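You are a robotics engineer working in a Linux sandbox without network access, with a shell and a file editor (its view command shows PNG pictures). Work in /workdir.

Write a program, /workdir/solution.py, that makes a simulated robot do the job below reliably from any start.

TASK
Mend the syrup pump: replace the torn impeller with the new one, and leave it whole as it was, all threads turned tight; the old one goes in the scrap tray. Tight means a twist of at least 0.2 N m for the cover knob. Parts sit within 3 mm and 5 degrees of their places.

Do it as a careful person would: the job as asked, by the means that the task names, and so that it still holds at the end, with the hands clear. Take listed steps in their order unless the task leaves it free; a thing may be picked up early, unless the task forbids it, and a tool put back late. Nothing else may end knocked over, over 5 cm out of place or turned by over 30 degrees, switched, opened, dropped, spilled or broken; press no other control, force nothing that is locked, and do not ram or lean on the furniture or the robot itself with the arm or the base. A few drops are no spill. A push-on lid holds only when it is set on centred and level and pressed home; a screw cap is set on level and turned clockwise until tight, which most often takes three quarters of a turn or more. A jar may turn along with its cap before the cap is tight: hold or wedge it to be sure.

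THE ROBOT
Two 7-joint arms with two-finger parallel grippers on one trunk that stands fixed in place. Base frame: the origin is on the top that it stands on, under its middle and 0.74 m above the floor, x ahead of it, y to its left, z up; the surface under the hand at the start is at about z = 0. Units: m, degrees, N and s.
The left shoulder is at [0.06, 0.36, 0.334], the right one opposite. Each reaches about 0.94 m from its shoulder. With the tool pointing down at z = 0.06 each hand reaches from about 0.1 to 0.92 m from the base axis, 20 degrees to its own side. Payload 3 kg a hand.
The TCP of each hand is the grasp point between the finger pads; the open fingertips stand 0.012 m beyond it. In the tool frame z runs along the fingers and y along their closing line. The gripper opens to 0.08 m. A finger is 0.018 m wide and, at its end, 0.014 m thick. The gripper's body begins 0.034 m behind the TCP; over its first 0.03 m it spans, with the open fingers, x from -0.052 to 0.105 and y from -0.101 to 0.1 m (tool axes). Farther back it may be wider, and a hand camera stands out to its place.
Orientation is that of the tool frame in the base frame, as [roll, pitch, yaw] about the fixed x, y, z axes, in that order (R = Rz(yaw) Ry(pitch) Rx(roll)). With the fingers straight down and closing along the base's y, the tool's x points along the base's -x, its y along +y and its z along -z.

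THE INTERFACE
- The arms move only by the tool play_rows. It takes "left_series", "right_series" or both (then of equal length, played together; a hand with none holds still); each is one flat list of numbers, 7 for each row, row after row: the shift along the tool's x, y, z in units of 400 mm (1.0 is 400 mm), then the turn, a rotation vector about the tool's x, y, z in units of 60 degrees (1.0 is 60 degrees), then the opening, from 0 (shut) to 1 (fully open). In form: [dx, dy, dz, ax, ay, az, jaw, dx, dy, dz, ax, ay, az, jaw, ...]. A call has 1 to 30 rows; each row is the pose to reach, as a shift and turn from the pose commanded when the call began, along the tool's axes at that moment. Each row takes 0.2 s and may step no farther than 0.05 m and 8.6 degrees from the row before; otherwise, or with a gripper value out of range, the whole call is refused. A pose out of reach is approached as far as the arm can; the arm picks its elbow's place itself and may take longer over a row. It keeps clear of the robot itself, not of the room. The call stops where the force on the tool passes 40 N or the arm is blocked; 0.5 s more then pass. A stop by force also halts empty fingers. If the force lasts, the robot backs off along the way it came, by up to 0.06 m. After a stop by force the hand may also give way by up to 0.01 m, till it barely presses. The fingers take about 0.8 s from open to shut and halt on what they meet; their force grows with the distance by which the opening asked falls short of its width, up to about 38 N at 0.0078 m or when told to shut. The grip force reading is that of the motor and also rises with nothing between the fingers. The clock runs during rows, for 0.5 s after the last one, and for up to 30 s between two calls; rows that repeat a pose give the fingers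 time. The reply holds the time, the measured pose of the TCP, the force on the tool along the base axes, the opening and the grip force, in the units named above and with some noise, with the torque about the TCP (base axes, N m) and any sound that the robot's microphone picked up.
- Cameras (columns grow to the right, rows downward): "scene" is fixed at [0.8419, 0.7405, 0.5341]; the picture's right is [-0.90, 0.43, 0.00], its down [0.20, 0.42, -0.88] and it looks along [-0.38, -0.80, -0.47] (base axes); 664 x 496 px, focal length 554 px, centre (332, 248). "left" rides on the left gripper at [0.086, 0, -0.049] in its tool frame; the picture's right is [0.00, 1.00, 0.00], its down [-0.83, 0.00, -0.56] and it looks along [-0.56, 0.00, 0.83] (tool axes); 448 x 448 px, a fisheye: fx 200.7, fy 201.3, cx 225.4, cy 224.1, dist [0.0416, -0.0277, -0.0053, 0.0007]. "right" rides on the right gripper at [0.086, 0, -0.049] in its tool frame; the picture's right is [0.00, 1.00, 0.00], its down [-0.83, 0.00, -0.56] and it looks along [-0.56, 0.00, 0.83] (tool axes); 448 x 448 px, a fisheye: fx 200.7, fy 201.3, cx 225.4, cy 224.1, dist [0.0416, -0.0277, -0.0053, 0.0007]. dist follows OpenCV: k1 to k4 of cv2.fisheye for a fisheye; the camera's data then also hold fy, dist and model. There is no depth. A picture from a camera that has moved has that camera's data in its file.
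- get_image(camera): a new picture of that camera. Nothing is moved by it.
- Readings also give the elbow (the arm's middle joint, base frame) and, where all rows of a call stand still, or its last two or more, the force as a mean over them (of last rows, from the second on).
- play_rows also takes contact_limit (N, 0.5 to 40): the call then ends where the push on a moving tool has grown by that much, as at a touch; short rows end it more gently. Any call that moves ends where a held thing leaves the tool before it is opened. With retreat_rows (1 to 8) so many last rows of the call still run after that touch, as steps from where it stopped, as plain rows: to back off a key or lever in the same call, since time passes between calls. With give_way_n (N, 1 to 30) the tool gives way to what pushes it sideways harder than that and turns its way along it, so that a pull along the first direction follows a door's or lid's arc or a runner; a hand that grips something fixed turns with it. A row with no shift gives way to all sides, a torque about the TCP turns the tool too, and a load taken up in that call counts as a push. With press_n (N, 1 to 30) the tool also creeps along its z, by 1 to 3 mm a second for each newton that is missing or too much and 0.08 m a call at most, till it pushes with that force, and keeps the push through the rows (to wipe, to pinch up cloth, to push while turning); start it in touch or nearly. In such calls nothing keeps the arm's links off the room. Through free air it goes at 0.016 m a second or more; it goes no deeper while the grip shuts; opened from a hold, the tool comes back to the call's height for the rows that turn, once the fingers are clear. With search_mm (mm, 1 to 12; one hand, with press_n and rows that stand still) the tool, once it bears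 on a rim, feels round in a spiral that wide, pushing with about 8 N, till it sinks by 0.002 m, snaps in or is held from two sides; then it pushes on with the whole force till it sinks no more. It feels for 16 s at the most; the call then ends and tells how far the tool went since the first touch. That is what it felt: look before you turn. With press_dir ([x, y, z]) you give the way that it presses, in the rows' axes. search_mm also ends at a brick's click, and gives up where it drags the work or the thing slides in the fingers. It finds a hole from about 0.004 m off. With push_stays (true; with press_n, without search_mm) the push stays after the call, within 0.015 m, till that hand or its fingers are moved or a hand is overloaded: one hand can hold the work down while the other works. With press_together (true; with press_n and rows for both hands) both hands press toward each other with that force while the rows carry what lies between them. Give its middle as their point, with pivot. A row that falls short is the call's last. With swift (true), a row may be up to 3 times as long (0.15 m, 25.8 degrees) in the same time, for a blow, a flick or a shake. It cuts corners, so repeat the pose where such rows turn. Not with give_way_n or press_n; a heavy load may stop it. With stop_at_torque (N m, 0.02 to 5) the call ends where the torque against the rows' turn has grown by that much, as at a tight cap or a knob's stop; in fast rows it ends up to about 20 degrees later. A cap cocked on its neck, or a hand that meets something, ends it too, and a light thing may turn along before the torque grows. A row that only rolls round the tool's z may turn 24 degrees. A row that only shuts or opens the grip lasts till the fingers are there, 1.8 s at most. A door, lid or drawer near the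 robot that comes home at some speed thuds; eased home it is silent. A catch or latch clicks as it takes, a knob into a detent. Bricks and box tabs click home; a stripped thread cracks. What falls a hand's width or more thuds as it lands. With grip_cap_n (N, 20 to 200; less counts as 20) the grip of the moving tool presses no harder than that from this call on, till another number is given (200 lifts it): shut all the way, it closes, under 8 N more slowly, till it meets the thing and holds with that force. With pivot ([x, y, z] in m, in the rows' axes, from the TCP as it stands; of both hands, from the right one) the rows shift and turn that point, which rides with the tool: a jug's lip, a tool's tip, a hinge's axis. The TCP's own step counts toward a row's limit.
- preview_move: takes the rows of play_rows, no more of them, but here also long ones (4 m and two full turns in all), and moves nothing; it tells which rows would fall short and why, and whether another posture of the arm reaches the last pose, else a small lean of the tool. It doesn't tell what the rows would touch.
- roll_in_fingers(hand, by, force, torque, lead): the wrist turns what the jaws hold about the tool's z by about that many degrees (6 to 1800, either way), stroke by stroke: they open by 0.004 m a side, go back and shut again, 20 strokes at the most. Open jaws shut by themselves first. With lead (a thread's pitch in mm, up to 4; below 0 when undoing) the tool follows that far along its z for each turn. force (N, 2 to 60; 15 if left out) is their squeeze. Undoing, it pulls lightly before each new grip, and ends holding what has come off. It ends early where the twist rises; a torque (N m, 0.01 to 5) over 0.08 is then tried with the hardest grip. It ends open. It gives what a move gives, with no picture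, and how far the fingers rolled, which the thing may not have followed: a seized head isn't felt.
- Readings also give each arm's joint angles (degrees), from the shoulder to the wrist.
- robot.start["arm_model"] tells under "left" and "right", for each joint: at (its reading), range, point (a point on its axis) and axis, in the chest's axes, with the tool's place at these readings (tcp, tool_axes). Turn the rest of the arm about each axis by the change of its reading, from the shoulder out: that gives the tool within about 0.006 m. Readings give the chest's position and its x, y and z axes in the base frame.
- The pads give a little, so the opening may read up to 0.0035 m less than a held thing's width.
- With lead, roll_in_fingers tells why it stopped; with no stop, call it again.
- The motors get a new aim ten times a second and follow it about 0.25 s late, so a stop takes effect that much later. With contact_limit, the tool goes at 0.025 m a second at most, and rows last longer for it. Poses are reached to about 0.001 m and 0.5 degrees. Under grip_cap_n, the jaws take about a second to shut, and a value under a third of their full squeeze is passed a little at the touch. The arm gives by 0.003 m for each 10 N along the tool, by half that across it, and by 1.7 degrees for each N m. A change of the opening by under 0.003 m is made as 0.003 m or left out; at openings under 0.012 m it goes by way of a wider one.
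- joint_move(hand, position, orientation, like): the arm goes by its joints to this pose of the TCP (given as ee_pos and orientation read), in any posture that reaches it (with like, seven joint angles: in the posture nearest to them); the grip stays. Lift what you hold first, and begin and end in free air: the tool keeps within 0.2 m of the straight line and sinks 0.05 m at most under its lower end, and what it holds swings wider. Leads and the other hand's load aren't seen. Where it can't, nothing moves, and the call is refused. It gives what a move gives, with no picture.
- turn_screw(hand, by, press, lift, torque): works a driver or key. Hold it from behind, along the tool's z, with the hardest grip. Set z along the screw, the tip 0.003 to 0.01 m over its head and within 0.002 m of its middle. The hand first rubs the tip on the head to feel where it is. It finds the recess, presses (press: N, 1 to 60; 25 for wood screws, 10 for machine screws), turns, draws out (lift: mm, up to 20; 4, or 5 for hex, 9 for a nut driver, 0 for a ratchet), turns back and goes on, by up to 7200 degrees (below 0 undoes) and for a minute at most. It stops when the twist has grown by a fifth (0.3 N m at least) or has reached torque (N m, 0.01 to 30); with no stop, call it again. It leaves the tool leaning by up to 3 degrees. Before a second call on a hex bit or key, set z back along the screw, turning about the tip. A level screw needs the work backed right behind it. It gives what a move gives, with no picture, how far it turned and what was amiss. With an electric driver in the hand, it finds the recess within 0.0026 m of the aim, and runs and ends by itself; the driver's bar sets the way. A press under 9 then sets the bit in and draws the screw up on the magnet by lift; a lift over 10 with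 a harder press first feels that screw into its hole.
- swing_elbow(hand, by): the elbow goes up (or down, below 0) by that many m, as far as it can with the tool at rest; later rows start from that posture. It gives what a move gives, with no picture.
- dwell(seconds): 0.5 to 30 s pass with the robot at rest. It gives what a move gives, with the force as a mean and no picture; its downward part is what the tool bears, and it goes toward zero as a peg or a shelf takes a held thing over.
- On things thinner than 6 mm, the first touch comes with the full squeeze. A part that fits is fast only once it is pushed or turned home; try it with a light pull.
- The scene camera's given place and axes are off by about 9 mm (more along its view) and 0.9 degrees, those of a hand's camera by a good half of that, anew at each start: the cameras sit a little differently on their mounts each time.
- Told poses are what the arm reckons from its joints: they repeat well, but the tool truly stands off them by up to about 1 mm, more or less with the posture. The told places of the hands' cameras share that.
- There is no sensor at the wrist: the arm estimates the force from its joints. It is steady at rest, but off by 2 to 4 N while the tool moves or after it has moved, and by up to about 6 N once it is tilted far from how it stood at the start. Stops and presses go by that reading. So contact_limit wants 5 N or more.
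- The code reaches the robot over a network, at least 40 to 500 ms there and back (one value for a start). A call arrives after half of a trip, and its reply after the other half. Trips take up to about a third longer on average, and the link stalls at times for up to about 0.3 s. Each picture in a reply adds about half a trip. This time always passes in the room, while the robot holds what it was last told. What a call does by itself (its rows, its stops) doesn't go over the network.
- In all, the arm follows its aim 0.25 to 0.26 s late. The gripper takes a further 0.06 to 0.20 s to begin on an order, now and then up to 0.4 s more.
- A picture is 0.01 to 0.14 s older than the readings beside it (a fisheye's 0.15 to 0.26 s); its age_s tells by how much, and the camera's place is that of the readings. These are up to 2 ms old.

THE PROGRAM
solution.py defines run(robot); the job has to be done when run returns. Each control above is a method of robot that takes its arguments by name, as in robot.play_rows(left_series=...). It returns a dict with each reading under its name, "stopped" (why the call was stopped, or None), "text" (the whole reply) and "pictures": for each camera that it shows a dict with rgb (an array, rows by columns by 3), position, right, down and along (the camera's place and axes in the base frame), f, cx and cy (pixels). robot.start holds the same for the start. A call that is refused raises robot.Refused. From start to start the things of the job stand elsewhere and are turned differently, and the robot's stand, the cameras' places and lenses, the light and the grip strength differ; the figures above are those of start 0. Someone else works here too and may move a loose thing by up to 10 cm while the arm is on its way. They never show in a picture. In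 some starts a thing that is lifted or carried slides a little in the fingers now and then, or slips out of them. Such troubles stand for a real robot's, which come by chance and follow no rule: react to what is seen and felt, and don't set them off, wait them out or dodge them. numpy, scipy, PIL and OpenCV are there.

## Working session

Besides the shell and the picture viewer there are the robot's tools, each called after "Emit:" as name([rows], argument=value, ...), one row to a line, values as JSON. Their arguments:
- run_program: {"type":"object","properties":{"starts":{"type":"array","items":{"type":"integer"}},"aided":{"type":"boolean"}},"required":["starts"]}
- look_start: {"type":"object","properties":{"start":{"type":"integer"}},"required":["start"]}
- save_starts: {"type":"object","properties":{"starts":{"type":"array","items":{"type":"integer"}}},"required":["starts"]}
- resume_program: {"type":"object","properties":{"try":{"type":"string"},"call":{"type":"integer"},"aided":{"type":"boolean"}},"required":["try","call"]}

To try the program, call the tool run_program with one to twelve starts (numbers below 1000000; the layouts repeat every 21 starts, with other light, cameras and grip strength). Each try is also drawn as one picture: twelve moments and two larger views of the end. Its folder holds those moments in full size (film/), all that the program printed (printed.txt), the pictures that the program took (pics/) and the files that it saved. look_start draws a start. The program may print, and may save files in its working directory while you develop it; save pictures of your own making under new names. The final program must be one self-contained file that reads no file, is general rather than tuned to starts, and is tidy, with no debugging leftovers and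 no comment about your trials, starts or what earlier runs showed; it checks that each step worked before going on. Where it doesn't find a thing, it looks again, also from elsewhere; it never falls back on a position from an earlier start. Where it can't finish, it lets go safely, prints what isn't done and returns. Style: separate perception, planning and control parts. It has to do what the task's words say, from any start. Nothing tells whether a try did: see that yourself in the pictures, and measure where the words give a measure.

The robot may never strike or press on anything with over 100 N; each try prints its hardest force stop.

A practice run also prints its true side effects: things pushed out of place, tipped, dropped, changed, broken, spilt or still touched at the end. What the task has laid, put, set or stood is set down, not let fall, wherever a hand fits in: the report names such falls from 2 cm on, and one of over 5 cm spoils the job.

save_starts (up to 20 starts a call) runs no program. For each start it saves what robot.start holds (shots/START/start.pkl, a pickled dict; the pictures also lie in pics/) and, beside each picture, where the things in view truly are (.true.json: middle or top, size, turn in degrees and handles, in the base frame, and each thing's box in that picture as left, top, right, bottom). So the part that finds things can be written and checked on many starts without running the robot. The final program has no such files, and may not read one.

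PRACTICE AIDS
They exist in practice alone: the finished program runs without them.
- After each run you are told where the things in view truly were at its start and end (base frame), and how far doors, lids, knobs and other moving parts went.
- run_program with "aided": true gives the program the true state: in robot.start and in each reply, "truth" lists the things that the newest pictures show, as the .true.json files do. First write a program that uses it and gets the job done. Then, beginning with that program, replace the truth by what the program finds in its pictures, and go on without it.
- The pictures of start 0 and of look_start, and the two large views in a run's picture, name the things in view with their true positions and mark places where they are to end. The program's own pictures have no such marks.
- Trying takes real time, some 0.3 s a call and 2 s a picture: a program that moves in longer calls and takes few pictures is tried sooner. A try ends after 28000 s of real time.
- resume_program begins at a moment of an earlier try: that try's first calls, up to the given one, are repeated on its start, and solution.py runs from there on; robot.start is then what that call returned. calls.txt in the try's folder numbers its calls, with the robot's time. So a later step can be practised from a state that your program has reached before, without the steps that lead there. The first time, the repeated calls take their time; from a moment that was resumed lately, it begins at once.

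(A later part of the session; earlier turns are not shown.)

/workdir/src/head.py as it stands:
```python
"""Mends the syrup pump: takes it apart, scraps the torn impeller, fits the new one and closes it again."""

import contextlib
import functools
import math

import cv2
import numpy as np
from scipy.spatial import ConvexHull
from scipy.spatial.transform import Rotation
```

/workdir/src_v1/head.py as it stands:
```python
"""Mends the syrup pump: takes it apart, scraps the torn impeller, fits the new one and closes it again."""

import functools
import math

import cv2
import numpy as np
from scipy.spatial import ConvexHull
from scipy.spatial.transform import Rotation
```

```bash
cd /workdir && cat src/f_plan.py src/g_arm.py
```

```text
# ---------------------------------------------------------------------------
# Planning. A place of a hand is (x, y, z, yaw, tilt): at yaw 0 its camera is
# on the robot's side, and a positive tilt about the closing line lifts it.
# ---------------------------------------------------------------------------

FINGERTIP = 0.012
SEARCH_HEIGHT = 0.21
POINTING_DOWN = np.diag([-1.0, 1.0, -1.0])
PALM = Shape([Solid(block((-0.03, 0.03), (-0.103, 0.103), (-0.034, -0.11)), GREY, "bulk"),
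              Solid(block((-0.054, 0.107), (-0.028, 0.028), (-0.034, -0.09)), GREY, "bulk"),
              Solid(loft((ring(0.055, sides=12), -0.11), (ring(0.08, sides=12), -0.25)), GREY, "bulk")])
JAW = Shape([Solid(np.vstack([block((-0.01, 0.01), (0, 0.015), (FINGERTIP, -0.007)),
                              block((-0.011, 0.011), (0, 0.028), (-0.024, -0.034))]), GREY, "bulk")])


def hand_pose(place):
    return frame(place[:3], turn("z", place[3]) @ POINTING_DOWN @ turn("y", place[4]))


def place_of(pose, near_yaw):
    yaw = near_yaw + wrap(math.degrees(math.atan2(-pose[0, 1], pose[1, 1])) - near_yaw)
    along = (turn("z", yaw) @ POINTING_DOWN).T @ pose[:3, 2]
    return np.r_[pose[:3, 3], yaw, math.degrees(math.atan2(along[0], along[2]))]


def hold_of(grasp):
    """The hand's place in the frame of the thing that it holds."""
    return place_of(inverse(grasp), 0)


def above(place, height):
    return np.asarray(place, float) + (0, 0, height, 0, 0)


def outward(side, point):
    """The level direction from an arm's shoulder to a point."""
    return unit(np.array([point[0] - 0.06, point[1] - side * 0.36, 0]))


def mid_yaw(side, point):
    """The yaw at which an arm's wrist is in the middle of its range."""
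    x, y, _ = outward(side, point)
    return math.degrees(math.atan2(y, x)) - side * 45


def reachable_yaws(side, point, yaw, period, margin=150):
    middle = mid_yaw(side, point)
    return np.arange(yaw + period * math.ceil((middle - margin - yaw) / period), middle + margin, period)


def strain(side, place):
    """How far a place takes the wrist from its ease. Fingers that point back at the shoulder bend it most."""
    backward = max(0, -hand_pose(place)[:3, 2] @ outward(side, place))
    return 0.1 * abs(place[3] - mid_yaw(side, place)) + abs(place[4]) + 40 * backward


class Surroundings:
    """What a hand has to keep clear of: the things, the board and the leaflet that leans back behind it."""

    def __init__(self, scene, *skipped):
        things = scene.others(scene.board, scene.rails, *skipped)
        self.points = np.vstack([apply(t.pose, t.kind.shape.skin) for t in things])
        self.floor = scene.board.pose[2, 3]
        self.back = scene.board.pose[:3, 1] * -np.sign(scene.board.pose[0, 1])
        self.edge = scene.board.pose[:3, 3] @ self.back + 0.18

    def room(self, place, opening):
        """The least distance of the hand from anything, at a place and on the way down to it."""
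        tool = hand_pose(place)
        near = self.points[np.linalg.norm(self.points[:, :2] - place[:2], axis=1) < 0.25]
        local = np.vstack([apply(inverse(tool), near - rise * UP) for rise in (0, 0.025, 0.05)] + [UP])
        corners = apply(tool, PALM.corners)
        return min(PALM.distance(local).min(),
                   *(JAW.distance(apply(inverse(f), local)).min() for f in finger_frames(opening)),
                   2 * (corners[:, 2].min() - self.floor),
                   0.87 * (self.edge + 0.53 * corners[:, 2] - corners @ self.back).min())

    def free(self, pose, radius):
        return np.linalg.norm(self.points[:, :2] - pose[:2, 3], axis=1).min() > radius


def roomiest(places, side, around, opening):
    """Of some places, the one with enough room that strains the wrist least, and its room."""
    rooms = [around.room(place, opening) for place in places]
    best = int(np.argmax([min(room, 0.015) * 1e4 - strain(side, place) for place, room in zip(places, rooms)]))
    return places[best], rooms[best]


def lying_at(kind, grasp, tilt):
    """A held thing's pose when it is set down at the origin by a hand at that tilt."""
    held = hand_pose((0, 0, 0, 0, tilt)) @ grasp
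    return kind.lying(turn("z", -heading(held)) @ held[:3, :3])


def footing(kind, grasp):
    """The same, as upright as the hand can stand it without touching the ground itself."""
    for tilt in np.linspace(hold_of(grasp)[4], 0, 40):
        pose = lying_at(kind, grasp, tilt)
        if apply(pose @ inverse(grasp), PALM.corners)[:, 2].min() > 0.007:
            break
    return pose


def grip_places(scene, thing, height, yaws, tilts):
    """Places with the jaws at a height along a thing's axis, or as low as the fingertips can go."""
    x, y, z = apply(thing.pose, (0, 0, height))
    floor = min(scene.board.pose[2, 3], apply(thing.pose, thing.kind.shape.corners)[:, 2].min())
    places = []
    for tilt in tilts:
        tip, corner = FINGERTIP * math.cos(math.radians(tilt)), 0.009 * abs(math.sin(math.radians(tilt)))
        places += [np.array([x, y, max(z + corner / 2, floor + tip + corner + 0.0005), yaw, tilt]) for yaw in yaws]
    return places


def plan_grip(side, scene, thing):
    """Where the hand takes a thing: in the best way if there is room for that, else in any way that has room."""
    kind, around = thing.kind, Surroundings(scene, thing)
    place = (righting_grip if thing.toppled else square_grip)(side, scene, thing, around)
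    if place is None:
        height = kind.middle[2] if thing.toppled and not kind.flat else kind.grip_height
        yaws = reachable_yaws(side, thing.pose[:3, 3], heading(thing.pose), 180 if kind is PLATE else 20)
        places = grip_places(scene, thing, height, yaws, range(-20, 41, 10))
        place, room = roomiest(places, side, around, thing.opening)
        if room < 0:
            return None
    return place


def square_grip(side, scene, thing, around):
    """The grip from straight above, with the jaws on two faces that do not squash."""
    kind, facing = thing.kind, heading(thing.pose)
    yaws = reachable_yaws(side, thing.pose[:3, 3], facing, kind.period)
    if thing.soft_turn is not None:
        yaws = yaws[abs(wrap(yaws - facing - thing.soft_turn, 180)) > 30]
    place, room = roomiest(grip_places(scene, thing, kind.grip_height, yaws, [0]), side, around, thing.opening)
    return place if room > 0.005 or thing.fitted else None


def righting_grip(side, scene, thing, around):
    """The grip across a toppled thing's axis from which the hand can best stand it up again."""
    kind = thing.kind
    x, y, _ = thing.pose[:3, 0 if kind is PLATE else 2]
    yaws = reachable_yaws(side, thing.pose[:3, 3], math.degrees(math.atan2(y, x)), 180)
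    places = grip_places(scene, thing, kind.grip_height - 0.003 * (not kind.flat), yaws, range(-24, 45, 4))

    def cost(place):
        return 10 * lean(footing(kind, inverse(hand_pose(place)) @ thing.pose)) + strain(side, place)

    return min((place for place in places if around.room(place, thing.opening) > 0.004), key=cost, default=None)


def place_near(target, grasp, period, yaw):
    """The hand's place with a held thing at a target, which is turned by whole periods to suit a yaw."""
    change = yaw - place_of(target @ inverse(grasp), yaw)[3]
    return place_of(turned(target, change - wrap(change, period)) @ inverse(grasp), yaw)


def plan_release(side, scene, thing, grasp, target, period):
    """The best of those places, and its room."""
    first = place_of(target @ inverse(grasp), 0)
    places = [place_near(target, grasp, period, yaw) for yaw in reachable_yaws(side, first, first[3], period)]
    return roomiest(places, side, Surroundings(scene, thing), thing.opening)


def plan_rest(side, scene, thing, grasp, avoided):
    """A spot to lay a thing down, and the hand's place there: the rails for flat parts, else the free board."""
    kind, board, around = thing.kind, scene.board.pose, Surroundings(scene, thing)
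    rails = [scene.rails.pose @ upright(x, y, RAIL_TOP) for x, y in RAIL_PLACES]
    wish = rails[0][:2, 3] if kind.flat else scene.pump.pose[:2, 3] + (-0.07, side * 0.15)
    spots = [board @ upright(x, y, 0) for x in np.arange(-0.3, 0.301, 0.02) for y in np.arange(-0.12, 0.121, 0.02)]
    spots = sorted((s for s in spots if min(gap(s, r) for r in rails) > 0.07 + kind.radius),
                   key=lambda s: np.linalg.norm(s[:2, 3] - wish))
    if kind.flat:
        spots = (rails[::-1] if thing is scene.cover else rails) + spots
    lying = footing(kind, grasp)
    for spot in spots:
        if around.free(spot, max(kind.radius + 0.008, 0.04)) and all(gap(spot, a) > 0.04 for a in avoided):
            place, room = plan_release(side, scene, thing, grasp, spot @ lying, 180 if kind.flat else 30)
            if room > 0.012:
                return spot, place
    return None, None


def plan_search(side, scene, last):
    """Parts of the board to search, beginning around a last known pose, each with three places to look from."""
    areas = [scene.board.pose @ upright(x, y, 0) for x in (-0.3, -0.1, 0.1, 0.3) for y in (-0.09, 0.09)]
    for area in [last] + sorted(areas, key=lambda area: gap(area, last)):
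        x, y = area[:2, 3]
        point = (np.clip(x, 0.42, 0.66), side * np.clip(side * y, -0.12, 0.42), SEARCH_HEIGHT)
        yield x, y, [(*point, mid_yaw(side, point) + offset, 0) for offset in (-110, 0, 110)]


def cruising_height(scene, load, grasp):
    """How high the hand has to travel for itself and its load to clear everything."""
    top = max(apply(t.pose, t.kind.shape.corners)[:, 2].max() for t in scene.others(load))
    hang = apply(grasp, load.kind.shape.corners)[:, 2].max() if load else 0
    return top + max(hang, FINGERTIP) + 0.014
# ---------------------------------------------------------------------------
# Control
# ---------------------------------------------------------------------------

FULL_GRIP = 200
STIFFNESS = 2200.0
SINKING_PACE = 0.014


class Trouble(Exception):
    """A step did not work out."""


class Arm:
    """One arm with its gripper and camera. aim is the commanded pose and tool the measured one."""

    def __init__(self, robot, name):
        self.robot, self.name, self.side = robot, name, 1 if name == "left" else -1
        self.load, self.grasp = None, None
        self.read(robot.start)
        self.aim, self.opening = self.tool, self.width
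        self.yaw = place_of(self.tool, mid_yaw(self.side, self.tool[:3, 3]))[3]
        picture = robot.start["pictures"][name]
        axes = Rotation.from_matrix(np.c_[picture["right"], picture["down"], picture["along"]]).as_matrix()
        self.mount = inverse(self.tool) @ frame(picture["position"], axes)

    def read(self, reply):
        self.tool = frame(reply[self.name + "_ee_pos"], turn("xyz", reply[self.name + "_orientation"]))
        self.force = np.array(reply[self.name + "_wrist_force"])
        self.width = reply[self.name + "_gripper_width"]

    @property
    def place(self):
        return place_of(self.tool, self.yaw)

    def play(self, steps, **options):
        """Plays steps of (shift, rotation vector) from the aim. Tells whether they all ran."""
        rows = [float(value) for step in steps
                for value in (*np.divide(step[:3], 0.4), *np.divide(step[3:], 60), min(self.opening / 0.08, 1))]
        reply = self.robot.play_rows(**{self.name + "_series": rows}, **options)
        self.read(reply)
        ended = self.aim @ nudge(steps[-1])
        self.aim = self.tool if reply["stopped"] or "press_n" in options else ended
        self.yaw = place_of(self.aim, mid_yaw(self.side, self.tool[:3, 3]))[3]
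        if self.load:
            self.load.pose = self.tool @ self.grasp
            if self.width < 0.45 * self.load.kind.width or "left the tool" in (reply["stopped"] or ""):
                thing, self.load = self.load, None
                thing.lost, thing.soft_turn = True, None
                raise Trouble(f"the {thing.name} slipped out of the fingers")
        return not reply["stopped"]

    def move(self, *places, pace=0.035, **options):
        """Goes through places in straight lines, pausing at each. Tells whether it got to the last."""
        if np.linalg.norm(self.tool[:3, 3] - self.aim[:3, 3]) > 0.0012:
            self.aim = self.tool
        last, path = place_of(self.aim, self.yaw), []
        for place in places:
            change = np.asarray(place, float) - last
            count = math.ceil(max(np.linalg.norm(change[:3]) / pace, -change[2] / SINKING_PACE,
                                  np.linalg.norm(change[3:]) / 7.5, 1e-6))
            path += [last + change * min(k / count, 1) for k in range(1, count + 2)]
            last = path[-1]
        for start in range(0, len(path), 22):
            changes = [inverse(self.aim) @ hand_pose(place) for place in path[start:start + 22]]
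            steps = [np.r_[c[:3, 3], Rotation.from_matrix(c[:3, :3]).as_rotvec(degrees=True)] for c in changes]
            if not self.play(steps, **options):
                return False
        return True

    def travel(self, place, height):
        """Goes up to a height, across and down to a place, all through free air."""
        here, place = self.place, np.asarray(place, float)
        way = [above(end, height - end[2]) for end in (here, place) if end[2] < height - 0.002]
        if np.linalg.norm(place[:2] - here[:2]) < 0.012 and abs(place[3:] - here[3:]).max() < 12:
            way = []
        for _ in range(2):
            if not self.move(*way, place, pace=0.02 if self.load else 0.035):
                raise Trouble(f"the {self.name} hand was stopped on its way")
            miss = self.place - place
            if np.linalg.norm(miss[:3]) < 0.002 and abs(miss[3:]).max() < 2:
                return
            way = []
        raise Trouble(f"the {self.name} hand could not reach its place")

    def rise(self, height, pace=0.01, **options):
        """Shifts the aim straight up or down, which also works while the hand is in touch."""
        count = math.ceil(abs(height) / pace)
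        shift = self.aim[:3, :3].T @ UP * height
        return self.play([np.r_[shift * min(k / count, 1), 0, 0, 0] for k in range(1, count + 2)], **options)

    def roll(self, degrees, rise=0.0, **options):
        """Turns the upright hand anticlockwise, seen from above."""
        count = math.ceil(abs(degrees) / 23)
        return self.play([np.array([0, 0, -rise, 0, 0, -degrees]) * k / count for k in range(1, count + 1)], **options)

    def ease(self):
        """Takes back what the hand still presses with."""
        if self.force[2] > 5:
            self.rise((self.force[2] - 2) / STIFFNESS)

    def shut(self, force=FULL_GRIP):
        self.opening = 0.0
        self.play([np.zeros(6)], grip_cap_n=force)

    def open(self, opening):
        self.load, self.opening = None, opening
        self.play([np.zeros(6)])

    def take(self, thing):
        """Notes that the shut fingers hold a thing. Across its axis they level and centre it between them."""
        grasp = inverse(self.tool) @ thing.pose
        if abs(grasp[1, 2]) < 0.3:
            grasp = inverse(hand_pose(hold_of(grasp)))
            grasp[1, 3] = 0
        self.load, self.grasp, thing.fitted = thing, grasp, False
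        if self.squashing:
            thing.soft_turn = hold_of(grasp)[3]

    @property
    def squashing(self):
        """Whether the jaws press a rubber hub out of round."""
        return self.load.kind.soft and self.width < self.load.kind.width - 0.002

    @property
    def holds_squarely(self):
        """Whether the load sits in the fingers as it has to for being fitted."""
        kind = self.load.kind
        if kind.soft and (self.squashing or abs(wrap(hold_of(self.grasp)[3], kind.period)) > 9):
            return False
        offset = np.linalg.norm(apply(self.grasp, (0, 0, kind.grip_height)))
        return self.spans(kind) and lean(frame(rotation=POINTING_DOWN) @ self.grasp) < 4 and offset < 0.0035

    def spans(self, kind):
        """Whether the shut jaws stand as far apart as they should on a thing."""
        return -0.0055 < self.width - kind.width < 0.004

    def look(self):
        picture = self.robot.get_image(camera=self.name)["pictures"][self.name]
        return View(picture, self.tool, self.width, self.mount)
```

```bash
cd /workdir && cat src/h_job.py; cat devtail.py devdrop.py; cat lg.sh
```

```text
# ---------------------------------------------------------------------------
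# The job
# ---------------------------------------------------------------------------

ATTEMPTS = 8
HOVER = 0.04
TIGHTENING_GRIP = 26
LOOKOUTS = ((0.58, 0.02), (0.58, 0.22), (0.48, -0.08), (0.66, 0.12))


class Job:
    def __init__(self, robot):
        self.scene = Scene()
        self.left, self.right = Arm(robot, "left"), Arm(robot, "right")
        self.to_do = []

    # Getting about and looking

    def travel(self, arm, place):
        height = cruising_height(self.scene, arm.load, arm.grasp) if self.scene.pump.pose is not None else 0.25
        arm.travel(place, height)

    def park(self, arm):
        self.travel(arm, (0.46, arm.side * 0.42, 0.33, 0, 0))

    def look_from(self, arm, place):
        self.travel(arm, place)
        return arm.look()

    def survey(self, arm):
        """Finds the pump, its board and what stands on it, and how the arm's camera sits on its mount."""
        scene = self.scene
        for x, y in LOOKOUTS:
            arm.opening = 0.08
            overview = self.look_from(arm, (x, arm.side * y, 0.3, 0, 15))
            sighting = find_standing(overview, scene, scene.pump)
            if not sighting:
                continue
            yaw = 90 if scene.pump.pose is None else heading(scene.pump.pose)
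            scene.set_pump(upright(*sighting.pose[:2, 3], BOARD_TOP, yaw + wrap(heading(sighting.pose) - yaw, 180)))
            board = find_board(overview, scene)
            if board is None:
                continue
            scene.board.pose = board
            calibrate([overview], scene, coarse((TEAL, GREY), 12, 8, 4), False)
            arm.mount, arm.opening = overview.mount, 0.044
            x, y = scene.pump.pose[:2, 3]
            views = [overview] + [self.look_from(arm, (x + ahead, y, 0.18, -arm.side * yaw, tilt))
                                  for ahead, yaw, tilt in ((0.02, 0, 20), (0, 180, 0), (0, 90, 0))]
            calibrate(views, scene, coarse((TEAL, GREY), 16, 10, 6, 4), False)
            if calibrate(views, scene, FINE) > 0.65:
                arm.mount = overview.mount
                scene.rails.pose = find_rails(overview, scene)
                for thing in (scene.tray, scene.new):
                    sighting = find_standing(overview, scene, thing)
                    if sighting:
                        scene.note(thing, sighting.pose)
                return
        raise Trouble("the pump was not found")

    def search(self, arm, thing):
        """Looks for a thing from several sides: around its last place, then all over the board."""
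        if not arm.load:
            arm.opening = 0.08
        for x, y, places in plan_search(arm.side, self.scene, arm.tool if thing.pose is None else thing.pose):
            sighting = find_lost([self.look_from(arm, place) for place in places], self.scene, thing, x, y)
            if sighting:
                self.scene.note(thing, sighting.pose)
                return
        raise Trouble(f"the {thing.name} was not found")

    def confirm(self, arm, thing, view):
        """Finds a thing in a picture, or else searches for it. Tells whether it was seen where expected."""
        scene = self.scene
        if thing.fitted and not self.confirm(arm, scene.pump, view):
            return False
        sighting = (find_on_seat if thing.fitted else find_near)(view, scene, thing)
        if not sighting:
            self.search(arm, thing)
            return False
        moved = gap(thing.pose, sighting.pose)
        scene.note(thing, sighting.pose)
        return moved < 0.01

    def grip_place(self, arm, thing):
        place = plan_grip(arm.side, self.scene, thing)
        if place is None:
            raise Trouble(f"there is no room for the hand at the {thing.name}")
        return place

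    def observe(self, arm, thing):
        """Hovers over a thing and measures its pose from close by."""
        if thing.lost or thing.pose is None:
            self.search(arm, thing)
        for _ in range(3):
            arm.opening = thing.opening
            if self.confirm(arm, thing, self.look_from(arm, above(self.grip_place(arm, thing), HOVER))):
                return

    def inspect_seat(self, arm, thing):
        """Looks at a thing on the pump, and gives how far it stands over its seat."""
        self.observe(arm, thing)
        if not thing.fitted:
            raise Trouble(f"the {thing.name} is not on its seat")
        return thing.pose[2, 3] - self.scene.seat(thing)[2, 3]

    # Taking things

    def grip(self, arm, thing, place, force=FULL_GRIP):
        """Lowers the open hand to a place and shuts it on a thing."""
        arm.opening = thing.opening
        self.travel(arm, above(place, HOVER))
        if not arm.move(above(place, 0.012), place, pace=0.008, contact_limit=14):
            if arm.tool[2, 3] - place[2] > 0.0025:
                raise Trouble(f"the fingers met something on the way to the {thing.name}")
            arm.rise(0.001)
        self.shut_on(arm, thing, force)

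    def shut_on(self, arm, thing, force=FULL_GRIP):
        arm.shut(force)
        if not (arm.spans(thing.kind) if thing.fitted else arm.width > thing.kind.width / 2):
            raise Trouble(f"the fingers did not get hold of the {thing.name}")

    def fetch(self, arm, thing):
        """Takes a thing up, from the pump or from wherever it lies."""
        scene = self.scene
        self.observe(arm, thing)
        place = self.grip_place(arm, thing)
        lift = 0.045 if thing.fitted and thing.kind is not KNOB else 0.014
        if thing.fitted and thing.kind is KNOB:
            self.unscrew(arm, thing, place)
        else:
            if thing.fitted and thing is scene.old:
                scene.new.seat = turned(thing.seat, heading(thing.pose) - heading(scene.seat(thing)))
            self.grip(arm, thing, place)
        arm.take(thing)
        if not arm.rise(lift, pace=0.004):
            raise Trouble(f"the {thing.name} did not come up")

    def unscrew(self, arm, knob, place):
        """Undoes a knob stroke by stroke till it follows a light pull."""
        yaws = reachable_yaws(arm.side, place, place[3], 60, 158)
        span = yaws[-1] - yaws[0]
        self.grip(arm, knob, np.r_[place[:3], yaws[0], 0])
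        for _ in range(math.ceil(9 * 360 / span)):
            arm.roll(span, PITCH * span / 360)
            height = arm.tool[2, 3]
            arm.rise(0.003)
            if arm.tool[2, 3] - height > 0.0018:
                knob.pose = upright(*knob.pose[:2, 3], arm.tool[2, 3] - KNOB.grip_height, arm.place[3])
                return
            arm.rise(-0.003)
            arm.open(KNOB.opening)
            arm.roll(-span)
            self.shut_on(arm, knob)
        raise Trouble(f"the {knob.name} does not come off")

    # Putting things down

    def check_grasp(self, arm, view):
        """Measures how the load sits in the fingers. Tells whether the picture showed that."""
        sighting = not arm.squashing and find_in_hand(view, self.scene, arm.load, arm.grasp)
        if sighting:
            arm.grasp, arm.load.pose = inverse(view.tool) @ sighting.pose, sighting.pose
        return bool(sighting)

    def lower(self, arm, place, pace=0.004):
        """Lowers the load till it bears, and gives how far the hand then is over the place."""
        arm.move(above(place, -0.003), pace=pace, contact_limit=9)
        arm.ease()
        return arm.tool[2, 3] - place[2]

    def release(self, arm, thing):
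        arm.open(thing.opening)
        arm.rise(HOVER, pace=0.02)

    def lay_down(self, arm, thing):
        """Sets the load down on the board."""
        kind, avoided = thing.kind, []
        for _ in range(3):
            spot, place = plan_rest(arm.side, self.scene, thing, arm.grasp, avoided)
            if spot is None:
                break
            self.check_grasp(arm, self.look_from(arm, above(place, 0.02)))
            place = place_near(spot @ footing(kind, arm.grasp), arm.grasp, 180 if kind.flat else 1, place[3])
            self.travel(arm, above(place, 0.012))
            if self.lower(arm, place) < 0.01:
                self.release(arm, thing)
                thing.pose = upright(*thing.pose[:2, 3], spot[2, 3], heading(thing.pose))
                return
            avoided.append(spot)
        raise Trouble(f"there is no place to lay the {thing.name} down")

    def scrap(self, arm, thing):
        """Sets the load down in the scrap tray."""
        scene, lying = self.scene, lying_at(thing.kind, arm.grasp, 0)
        if scene.tray.pose is None:
            self.search(arm, scene.tray)
        for attempt in range(4):
            target = raised(scene.tray.pose, TRAY_FLOOR) @ lying
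            place, _ = plan_release(arm.side, scene, thing, arm.grasp, target, 30)
            if self.confirm(arm, scene.tray, self.look_from(arm, above(place, 0.05))) or attempt > 1:
                place = place_near(raised(scene.tray.pose, TRAY_FLOOR) @ lying, arm.grasp, 1, place[3])
                self.travel(arm, above(place, 0.03))
                if self.lower(arm, place) < 0.012:
                    self.release(arm, thing)
                    return
        raise Trouble("the torn impeller could not be set into the tray")

    # Fitting things to the pump

    def line_up(self, arm, thing, clearance, choose):
        """Holds the load squarely right over its seat, and gives the hand's place with it seated.

        choose(yaw) gives that place: the best one without a yaw, else the one nearest to it.
        """
        hidden = 0
        for attempt in range(8):
            if not arm.holds_squarely or hidden == 1:
                self.lay_down(arm, thing)
                self.fetch(arm, thing)
                if not arm.holds_squarely:
                    continue
            place = choose(None)
            view = self.look_from(arm, above(place, clearance))
            if not self.confirm(arm, self.scene.pump, view) and attempt < 5:
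                continue
            hidden = 0 if self.check_grasp(arm, view) else hidden + 1
            better = choose(place[3])
            if (arm.holds_squarely and hidden != 1 and np.linalg.norm(better[:3] - place[:3]) < 0.002
                    and abs(better[3:] - place[3:]).max() < 3):
                self.travel(arm, above(better, clearance - 0.004))
                return better
        raise Trouble(f"the {thing.name} could not be lined up")

    def seated_place(self, arm, yaw):
        """The hand's place with the load on its seat, turned as the seat demands."""
        seat, period = self.scene.seat(arm.load), arm.load.kind.period
        if yaw is None:
            return plan_release(arm.side, self.scene, arm.load, arm.grasp, seat, period)[0]
        return place_near(seat, arm.grasp, period, yaw)

    def let_go_on_seat(self, arm, thing):
        """Releases the load on the pump, and gives how far it is then seen over its seat."""
        thing.fitted = True
        self.release(arm, thing)
        return self.inspect_seat(arm, thing)

    def slide_on(self, arm, thing):
        """Lowers the plate or the cover over both studs."""
        clearance = STUD_TOP - thing.seat[2, 3] + 0.009
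        for _ in range(3):
            place = self.line_up(arm, thing, clearance, functools.partial(self.seated_place, arm))
            if self.lower(arm, place, 0.003) < 0.005:
                if self.let_go_on_seat(arm, thing) > 0.0015:
                    raise Trouble(f"the {thing.name} does not lie flat")
                return
            arm.rise(clearance, pace=0.005)
        self.lay_down(arm, thing)
        raise Trouble(f"the {thing.name} does not go over the studs")

    def press_in(self, arm, thing):
        """Sets the new impeller on its shaft and presses it home."""
        place = self.line_up(arm, thing, 0.044, functools.partial(self.seated_place, arm))
        missing = self.lower(arm, place, 0.003)
        for force in (30, 35):
            arm.rise(-missing - 0.016, pace=max((missing + 0.016) / 27.5, 0.0012), contact_limit=force)
            arm.ease()
            missing = arm.tool[2, 3] - place[2]
            if missing < 0.001:
                break
        if missing > 0.006:
            arm.rise(0.045, pace=0.004)
            self.lay_down(arm, thing)
            raise Trouble("the new impeller does not go onto the shaft")
        if self.let_go_on_seat(arm, thing) > 0.0012:
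            raise Trouble("the new impeller is not home")

    def screw_on(self, arm, knob):
        """Starts a knob on its stud, runs it down and tightens it."""
        def wound_back(_):
            seat = self.scene.seat(knob)[:3, 3]
            place = np.r_[seat, mid_yaw(arm.side, seat) + 150, 0]
            place[:3] -= hand_pose(place)[:3, :3] @ arm.grasp[:3, 3]
            return place

        seated = self.line_up(arm, knob, STUD_TOP - knob.seat[2, 3] + 0.009, wound_back)
        if self.lower(arm, above(seated, 0.006), 0.002) > 0.003:
            arm.rise(0.015)
            raise Trouble(f"the {knob.name} missed its stud")
        arm.roll(-300, press_n=5)
        height = arm.tool[2, 3]
        arm.ease()
        arm.rise(0.004)
        if arm.tool[2, 3] - height > 0.002:
            raise Trouble(f"the {knob.name} did not take the thread")
        knob.fitted = True
        arm.open(KNOB.opening)
        arm.move(np.r_[seated[:2], height, arm.place[3], 0])
        while height > seated[2] + 0.0012:
            arm.roll(300)
            self.shut_on(arm, knob, TIGHTENING_GRIP)
            arm.roll(-300, -PITCH * 300 / 360)
            arm.open(KNOB.opening)
            height -= PITCH * 300 / 360
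        knob.pose = self.scene.seat(knob)
        arm.rise(HOVER, pace=0.02)
        self.tighten(arm, knob)

    def tighten(self, arm, knob):
        """Turns a knob with a measured grip till it is seen to stay behind the fingers."""
        before = None
        for _ in range(10):
            rise = self.inspect_seat(arm, knob)
            yaw = heading(knob.pose)
            if before is not None and abs(wrap(yaw - before, 60)) < 10:
                if rise > 0.0015:
                    raise Trouble(f"the {knob.name} jams before it is down")
                return
            point = apply(knob.pose, (0, 0, KNOB.grip_height))
            self.grip(arm, knob, np.r_[point, reachable_yaws(arm.side, point, yaw, 60, 158)[-1], 0], TIGHTENING_GRIP)
            arm.roll(-210, -min(rise, PITCH / 2))
            self.release(arm, knob)
            before = yaw
        raise Trouble(f"the {knob.name} does not get tight")

    # The whole job

    def transfer(self, arm, thing, deliver):
        """Fetches a thing and delivers it, beginning again when something goes wrong."""
        for _ in range(ATTEMPTS):
            try:
                if not arm.load:
                    self.fetch(arm, thing)
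                deliver(arm, thing)
                return
            except Trouble as trouble:
                print(f"Setback: {trouble}.")
                self.back_off(arm, thing)
        raise Trouble(f"the {thing.name} could not be handled")

    def back_off(self, arm, thing):
        """Frees the hand after a setback. A loose thing is then looked for afresh."""
        with contextlib.suppress(Trouble):
            if not arm.load:
                thing.lost = not thing.fitted
                arm.open(max(arm.width + 0.006, thing.opening))
            arm.rise(0.03)

    def mend(self):
        scene, left, right = self.scene, self.left, self.right
        shell = scene.knobs + [scene.cover, scene.plate]
        steps = [(right, thing, self.lay_down, f"taking off the {thing.name}") for thing in shell]
        steps += [(left, scene.old, self.scrap, "scrapping the torn impeller"),
                  (left, scene.new, self.press_in, "fitting the new impeller")]
        steps += [(right, thing, self.screw_on if thing.kind is KNOB else self.slide_on,
                   f"putting back the {thing.name}") for thing in shell[::-1]]
        self.to_do = [words for *_, words in steps]
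        working, surveyed = None, []
        for arm, thing, deliver, words in steps:
            if arm is not working:
                self.park(left if arm is right else right)
                working = arm
            if arm not in surveyed:
                self.survey(arm)
                surveyed.append(arm)
            self.transfer(arm, thing, deliver)
            self.to_do.remove(words)

    def finish(self, arm):
        """Sets down whatever a hand still holds and takes it away."""
        if arm.load:
            self.lay_down(arm, arm.load)
        elif arm.opening == 0:
            arm.open(0.08)
        self.park(arm)


def run(robot):
    job = Job(robot)
    for step in (job.mend, functools.partial(job.finish, job.right), functools.partial(job.finish, job.left)):
        try:
            step()
        except (Trouble, robot.Refused) as trouble:
            print(f"Stopped: {trouble}.")
    print("Not done: " + ", ".join(job.to_do) + "." if job.to_do else "The pump is mended.")


# ---- development logging ----
import pickle, traceback, time as _time
_log=open('log.txt','w'); _S={'t':0,'n':0,'calls':0,'truth':None}
def L(*a): _log.write(' '.join(str(x) for x in a)+'\n'); _log.flush()
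def P5(p): return '(%.1f %.1f %.1f y%.1f t%.1f)'%(p[0]*1e3,p[1]*1e3,p[2]*1e3,p[3],p[4])
def PP(T): return 'None' if T is None else '(%.1f %.1f %.1f y%.1f l%.1f)'%(*(T[:3,3]*1e3),heading(T),lean(T))
_print=print
def print(*a): _print('[%.0f]'%_S['t'],*a); L('PRINT',*a)
class _Robot:
    def __init__(s,r): s.r=r; s.start=r.start; s.Refused=r.Refused
    def play_rows(s,**k):
        r=s.r.play_rows(**k); h='left' if 'left_series' in k else 'right'; _S['t']=r['time']; _S['calls']+=1
        ex=[l for l in r['text'].split('\n') if any(w in l for w in('sound','reach','heard','thud','click','crack'))]
        L('  #%d %.1f %s rows%d'%(_S['calls'],r['time'],h[0],len(k[h+'_series'])//7),{a:b for a,b in k.items() if 'series' not in a} or '',P5(place_of(frame(r[h+'_ee_pos'],turn('xyz',r[h+'_orientation'])),90 if h=='right' else -90)),'F',r[h+'_wrist_force'],'Tz',r[h+'_ft_torque'][2],'w',r[h+'_gripper_width'],r[h+'_grip_force'],r['stopped'] or '',' '.join(ex)[:200])
        return r
    def get_image(s,**k):
        r=s.r.get_image(**k); _S['calls']+=1; _S['pic']=r['pictures'][k['camera']]; _S['truth']=r.get('truth'); return r
    def __getattr__(s,n): return getattr(s.r,n)
_look=Arm.look
def _l(s):
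    v=_look(s); _S['n']+=1; v.n=_S['n']
    pickle.dump({'pic':_S['pic'],'tool':v.tool,'opening':v.opening,'mount':v.mount,'truth':_S['truth'],'load':s.load and s.load.name,'grasp':s.grasp,'scene':{t.name:(t.pose,t.fitted) for t in _S['job'].scene.things},'lost':[t.name for t in _S['job'].scene.things if t.lost]},open('v%03d.pkl'%_S['n'],'wb'))
    L('  #%d LOOK v%03d'%(_S['calls'],_S['n']),*(['HELD',s.load.name,_tr(s.load,s.tool@s.grasp),'tooltilt %.1f'%s.place[4]] if s.load else [])); return v
Arm.look=_l
def _tr(thing,pose):
    n={'cover':'pump cover','pump':'syrup pump'}.get(thing.name,'cover knob' if 'knob' in thing.name else thing.name)
    c=[t for t in _S['truth'] or [] if t['name']==n and 'centre' in t]
    if not c: return ''
    m=apply(pose,(0,0,c[0]['size'][2]/2 if pose is None else {'syrup pump':.054}.get(n,thing.kind.middle[2]))); t=min(c,key=lambda t:np.linalg.norm(t['centre']-m))
    return 'ERR %s yaw %.1f truetilt %s'%(((m-t['centre'])*1e3).round(1).tolist(),wrap(heading(pose)-t['yaw']-(30 if thing.kind.period==60 else 0),thing.kind.period),t.get('tilt'))
def _wrapfind(name):
    f=globals()[name]
    def g(view,scene,thing,*a):
        t0=_time.process_time(); s=f(view,scene,thing,*a)
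        L('    ',name,'v%03d'%(view[0] if isinstance(view,list) else view).n,thing.name,*(('e%.2f c%.2f s%.2f'%(s.edges,s.colour,s.seen),PP(s.pose),_tr(thing,s.pose)) if s else ('NONE',)),'%.1fs'%(_time.process_time()-t0),*(['change',((inverse(view.tool)@s.pose)[:3,3]*1e3-a[0][:3,3]*1e3).round(1),'lean %.1f'%lean(frame(rotation=POINTING_DOWN)@inverse(view.tool)@s.pose)] if s and name=='find_in_hand' else []))
        return s
    globals()[name]=g
for _n in [n for n in list(globals()) if n.startswith('find_') and n not in('find_board','find_rails')]: _wrapfind(_n)
def _wrapm(name):
    f=getattr(Job,name)
    def g(s,*a,**k):
        L(name.upper(),*[x.name for x in a if hasattr(x,'name')]); r=f(s,*a,**k)
        if name=='survey': L('   surveyed',{t.name:PP(t.pose) for t in s.scene.things if not t.fitted})
        return r
    setattr(Job,name,g)
for _n in ('survey','fetch','lay_down','scrap','slide_on','press_in','screw_on','tighten','back_off','search'):
    if hasattr(Job,_n): _wrapm(_n)
_init=Job.__init__
def _i(s,r): _init(s,r); _S['job']=s
Job.__init__=_i
_run=run
def run(robot):
    try: _run(_Robot(robot))
    except Exception: L(traceback.format_exc()); _print(traceback.format_exc()[-900:])

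# ---- development: let things go on purpose to exercise the recovery ----
_rng=[None]; _P=0.4; _dropped={}
_take=Arm.take
def _tk(s,thing):
    was=thing.fitted; _take(s,thing)
    if _rng[0] is None: _rng[0]=np.random.default_rng(int(s.robot.start['pictures']['scene']['rgb'].sum()))
    key=(thing.name,was); _S['drop']=None
    if key not in _dropped:
        _dropped[key]=1
        if _rng[0].random()<_P: _S['drop']=_S['t']+(_rng[0].uniform(1.5,5.5) if was else _rng[0].uniform(2.5,7.5))
Arm.take=_tk
_pr=_Robot.play_rows
def _p(s,**k):
    h='left' if 'left_series' in k else 'right'; arm=getattr(_S['job'],h); rows=np.array(k[h+'_series']).reshape(-1,7)
    if not arm.load: _S['drop']=None
    if _S.get('drop') and len(k)==1 and len(rows)>3 and _S['t']+0.2*len(rows)>_S['drop']:
        i=int(np.clip((_S['drop']-_S['t'])/0.2,0,len(rows)-3)); _S['drop']=None
        rows=rows[:i+3].copy(); rows[i:,6]=min(1,(arm.width+0.01)/0.08)
        L('DEVDROP',arm.load.name); _print('DEVDROP',arm.load.name)
        _pr(s,**{h+'_series':rows.ravel().tolist()})
        r=dict(_pr(s,**{h+'_series':[0.0]*7})); r['stopped']='the held thing left the tool'; return r
    return _pr(s,**k)
_Robot.play_rows=_p
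#!/bin/bash
# lg.sh run start pattern before after
grep -v "LOOK v[0-9]*$" runs/$1_start$2/log.txt | sed 's/stopped in row [0-9]* ([a-z]* hand): the force on the tool/STOP/; s/changed by as much as was asked/touch/; s/; the commanded pose is now the measured one//; s/(the readings are from after the stop)//; s/Tz [-0-9.]* //; s/rows[0-9]* //; s/contact_limit/cl/; s/grip_cap_n/cap/; s/truetilt/tt/; s/^ *//' | grep -m${6:-1} -B$4 -A$5 -E "$3" | cut -c1-190
```

```bash
cd /workdir && grep -h -i "reach" runs/016_start*/log.txt | grep -v PRINT | cut -c1-330 | head -5; grep -h -i "reach" runs/017_start0/*.txt | cut -c1-300 | head -3; cat dv.py | head -60; cat t4.py
```

```text
  #393 918.2 r rows22  (386.3 -256.6 166.2 y148.0 t6.2) F [-1.0, 0.1, -2.7] Tz -0.09 w 0.0258 36.9  right hand out of reach, approached as far as the arm can: row 15 (row 15: joint 5, 6 at its end (1 is at the shoulder); short by 0.001 m and 4.0 degrees)
every row is in reach
['stopped', 'text', 'every row is in reach', 'truth', 'pictures']
right hand would fall short: row 4 (row 4: joint 2, 5 at its end (1 is at the shoulder); short by 0.021 m and 1.0 degrees; another posture of the arm reaches the last pose)
# dev helpers for runs made with devtail
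import pickle,glob,os,sys,time
exec(open('/workdir/src/head.py').read())
for f in sorted(glob.glob('/workdir/src/[a-f]_*.py')): exec(compile(open(f).read(),f,'exec'))
np.set_printoptions(precision=2,suppress=True,linewidth=170)
def LV(run,n):
    p=f'/workdir/runs/{run}/v{n:03d}.pkl'; d=pickle.load(open(p,'rb'))
    v=View(d['pic'],d['tool'],d['opening'],d['mount']); v.raw=d['pic']['rgb']; v.d=d; v.name=f'{run}:{n}'; v.truth=d['truth']
    sc=Scene()
    for t in sc.things: t.pose,t.fitted=d['scene'][t.name]
    for t in sc.things: t.lost=t.name in d.get('lost',[])
    v.scene=sc; v.n=n
    return v
def orthov(v,c,z,half=0.03,N=400,yaw=0):
    g=np.linspace(half,-half,N); X,Y=np.meshgrid(g,g,indexing='ij')
    P=np.stack([X,Y,0*X],-1)@turn('z',yaw).T+(c[0],c[1],z)
    im=cv2.remap(v.raw[...,::-1].copy(),*v.project(P).astype(np.float32).transpose(2,0,1),cv2.INTER_CUBIC)
    cv2.putText(im,v.name,(4,14),0,0.5,(0,255,255),1); return im
def cropv(v,c,half=50,S=4):
    u=np.round(v.project(np.array(c))).astype(int); M=np.array([[S,0,-(u[0]-half)*S+(S-1)/2],[0,S,-(u[1]-half)*S+(S-1)/2]],float)
    im=cv2.warpAffine(v.raw[...,::-1].copy(),M,(2*half*S,)*2,flags=cv2.INTER_CUBIC); cv2.putText(im,v.name,(4,14),0,0.5,(0,255,255),1); return im,M
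def overlay(v,im,M,bodies,n=1,col=(0,255,0)):
    B=v.bodies(bodies)+v.fingers(PAD)+v.fingers(FINGER)
    for i in range(n):
        c=Contour(v,B,i).search(2)
        for p,f,o in zip(c.pixels,c.found,c.offsets):
            q=M@np.r_[p,1]; cv2.circle(im,(int(q[0]*16),int(q[1]*16)),16,col if f and abs(o)<.9 else (0,0,255),-1,cv2.LINE_AA,4)
    return im
def tile(ims,cols,out='/workdir/v/a.png'):
    ims=list(ims); ims+=[0*ims[0]]*(-len(ims)%cols)
    cv2.imwrite(out,np.vstack([np.hstack(ims[i:i+cols]) for i in range(0,len(ims),cols)]))
def tru(v,name): return [t for t in v.truth if t['name']==name and 'centre' in t]
def truepose(v,thing,near=None):
    n={'cover':'pump cover','pump':'syrup pump'}.get(thing.name,'cover knob' if 'knob' in thing.name else thing.name)
    c=tru(v,n) if v.truth else []
    if not c: return None
    near=thing.pose if near is None else near
    t=min(c,key=lambda t:np.linalg.norm(t['centre']-near[:3,3])) if near is not None else c[0]
    h={'syrup pump':.054}.get(n,thing.kind.middle[2])
    return upright(t['centre'][0],t['centre'][1],t['centre'][2]-h,t['yaw']+(30 if thing.kind.period==60 else 0))
# replay all single-view finds of logged runs with the present code
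exec(open('/workdir/dv.py').read())
import re,collections,multiprocessing as mp
cv2.setNumThreads(1)
def job(run):
    out=[]
    for l in open(f'runs/{run}/log.txt'):
        m=re.match(r'\s+(find_\w+) v(\d+) (.*?) (e\d|NONE)',l)
        if not m or (len(sys.argv)>2 and not re.search(sys.argv[2],l)): continue
        f,n,name=m[1],int(m[2]),m[3]; f={'find_anywhere':'find_standing'}.get(f,f)
        if f=='find_lost': continue
        v=LV(run,n); sc=v.scene; th=[t for t in sc.things if t.name==name][0]
        if f=='find_standing' and name not in('pump','scrap tray','new impeller'): continue
        if f!='find_standing' and th.pose is None: continue
        t0=time.process_time()
        s=globals()[f](v,sc,th,*([v.d['grasp']] if f=='find_in_hand' else [])); dt=time.process_time()-t0
        tp=truepose(v,th,s.pose) if s else None
        e=(apply(s.pose,th.kind.middle)-apply(tp,th.kind.middle))*1e3 if tp is not None else np.full(3,np.nan)
        out.append((f,name.replace('left ','').replace('right ',''),run,n,s.score if s else 0,e,wrap(heading(s.pose)-heading(tp),th.kind.period) if tp is not None else np.nan,dt))
    return out
if __name__=='__main__':
    runs=[r[5:] for r in sorted(glob.glob('runs/'+sys.argv[1]))]
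    R=[x for o in mp.Pool(os.cpu_count()).map(job,runs,1) for x in o]
    G=collections.defaultdict(list)
    for r in R: G[r[:2]].append(r)
    for k,a in sorted(G.items()):
        sc=np.array([r[4] for r in a]); e=np.array([np.abs(r[5]).max() for r in a]); y=np.abs([r[6] for r in a])
        print('%-14s %-14s n%3d score %.2f %.2f %.2f err %.1f %.1f yaw %.1f t%.1f'%(*k,len(a),*np.percentile(sc,[0,10,50]),*np.nanpercentile(e,[90,100]),np.nanmax(y),np.mean([r[7] for r in a])),[(r[2][-9:],r[3],round(r[4],2),r[5].round(1).tolist()) for r in a if r[4]==0 or np.abs(r[5]).max()>2.6][:4])
```

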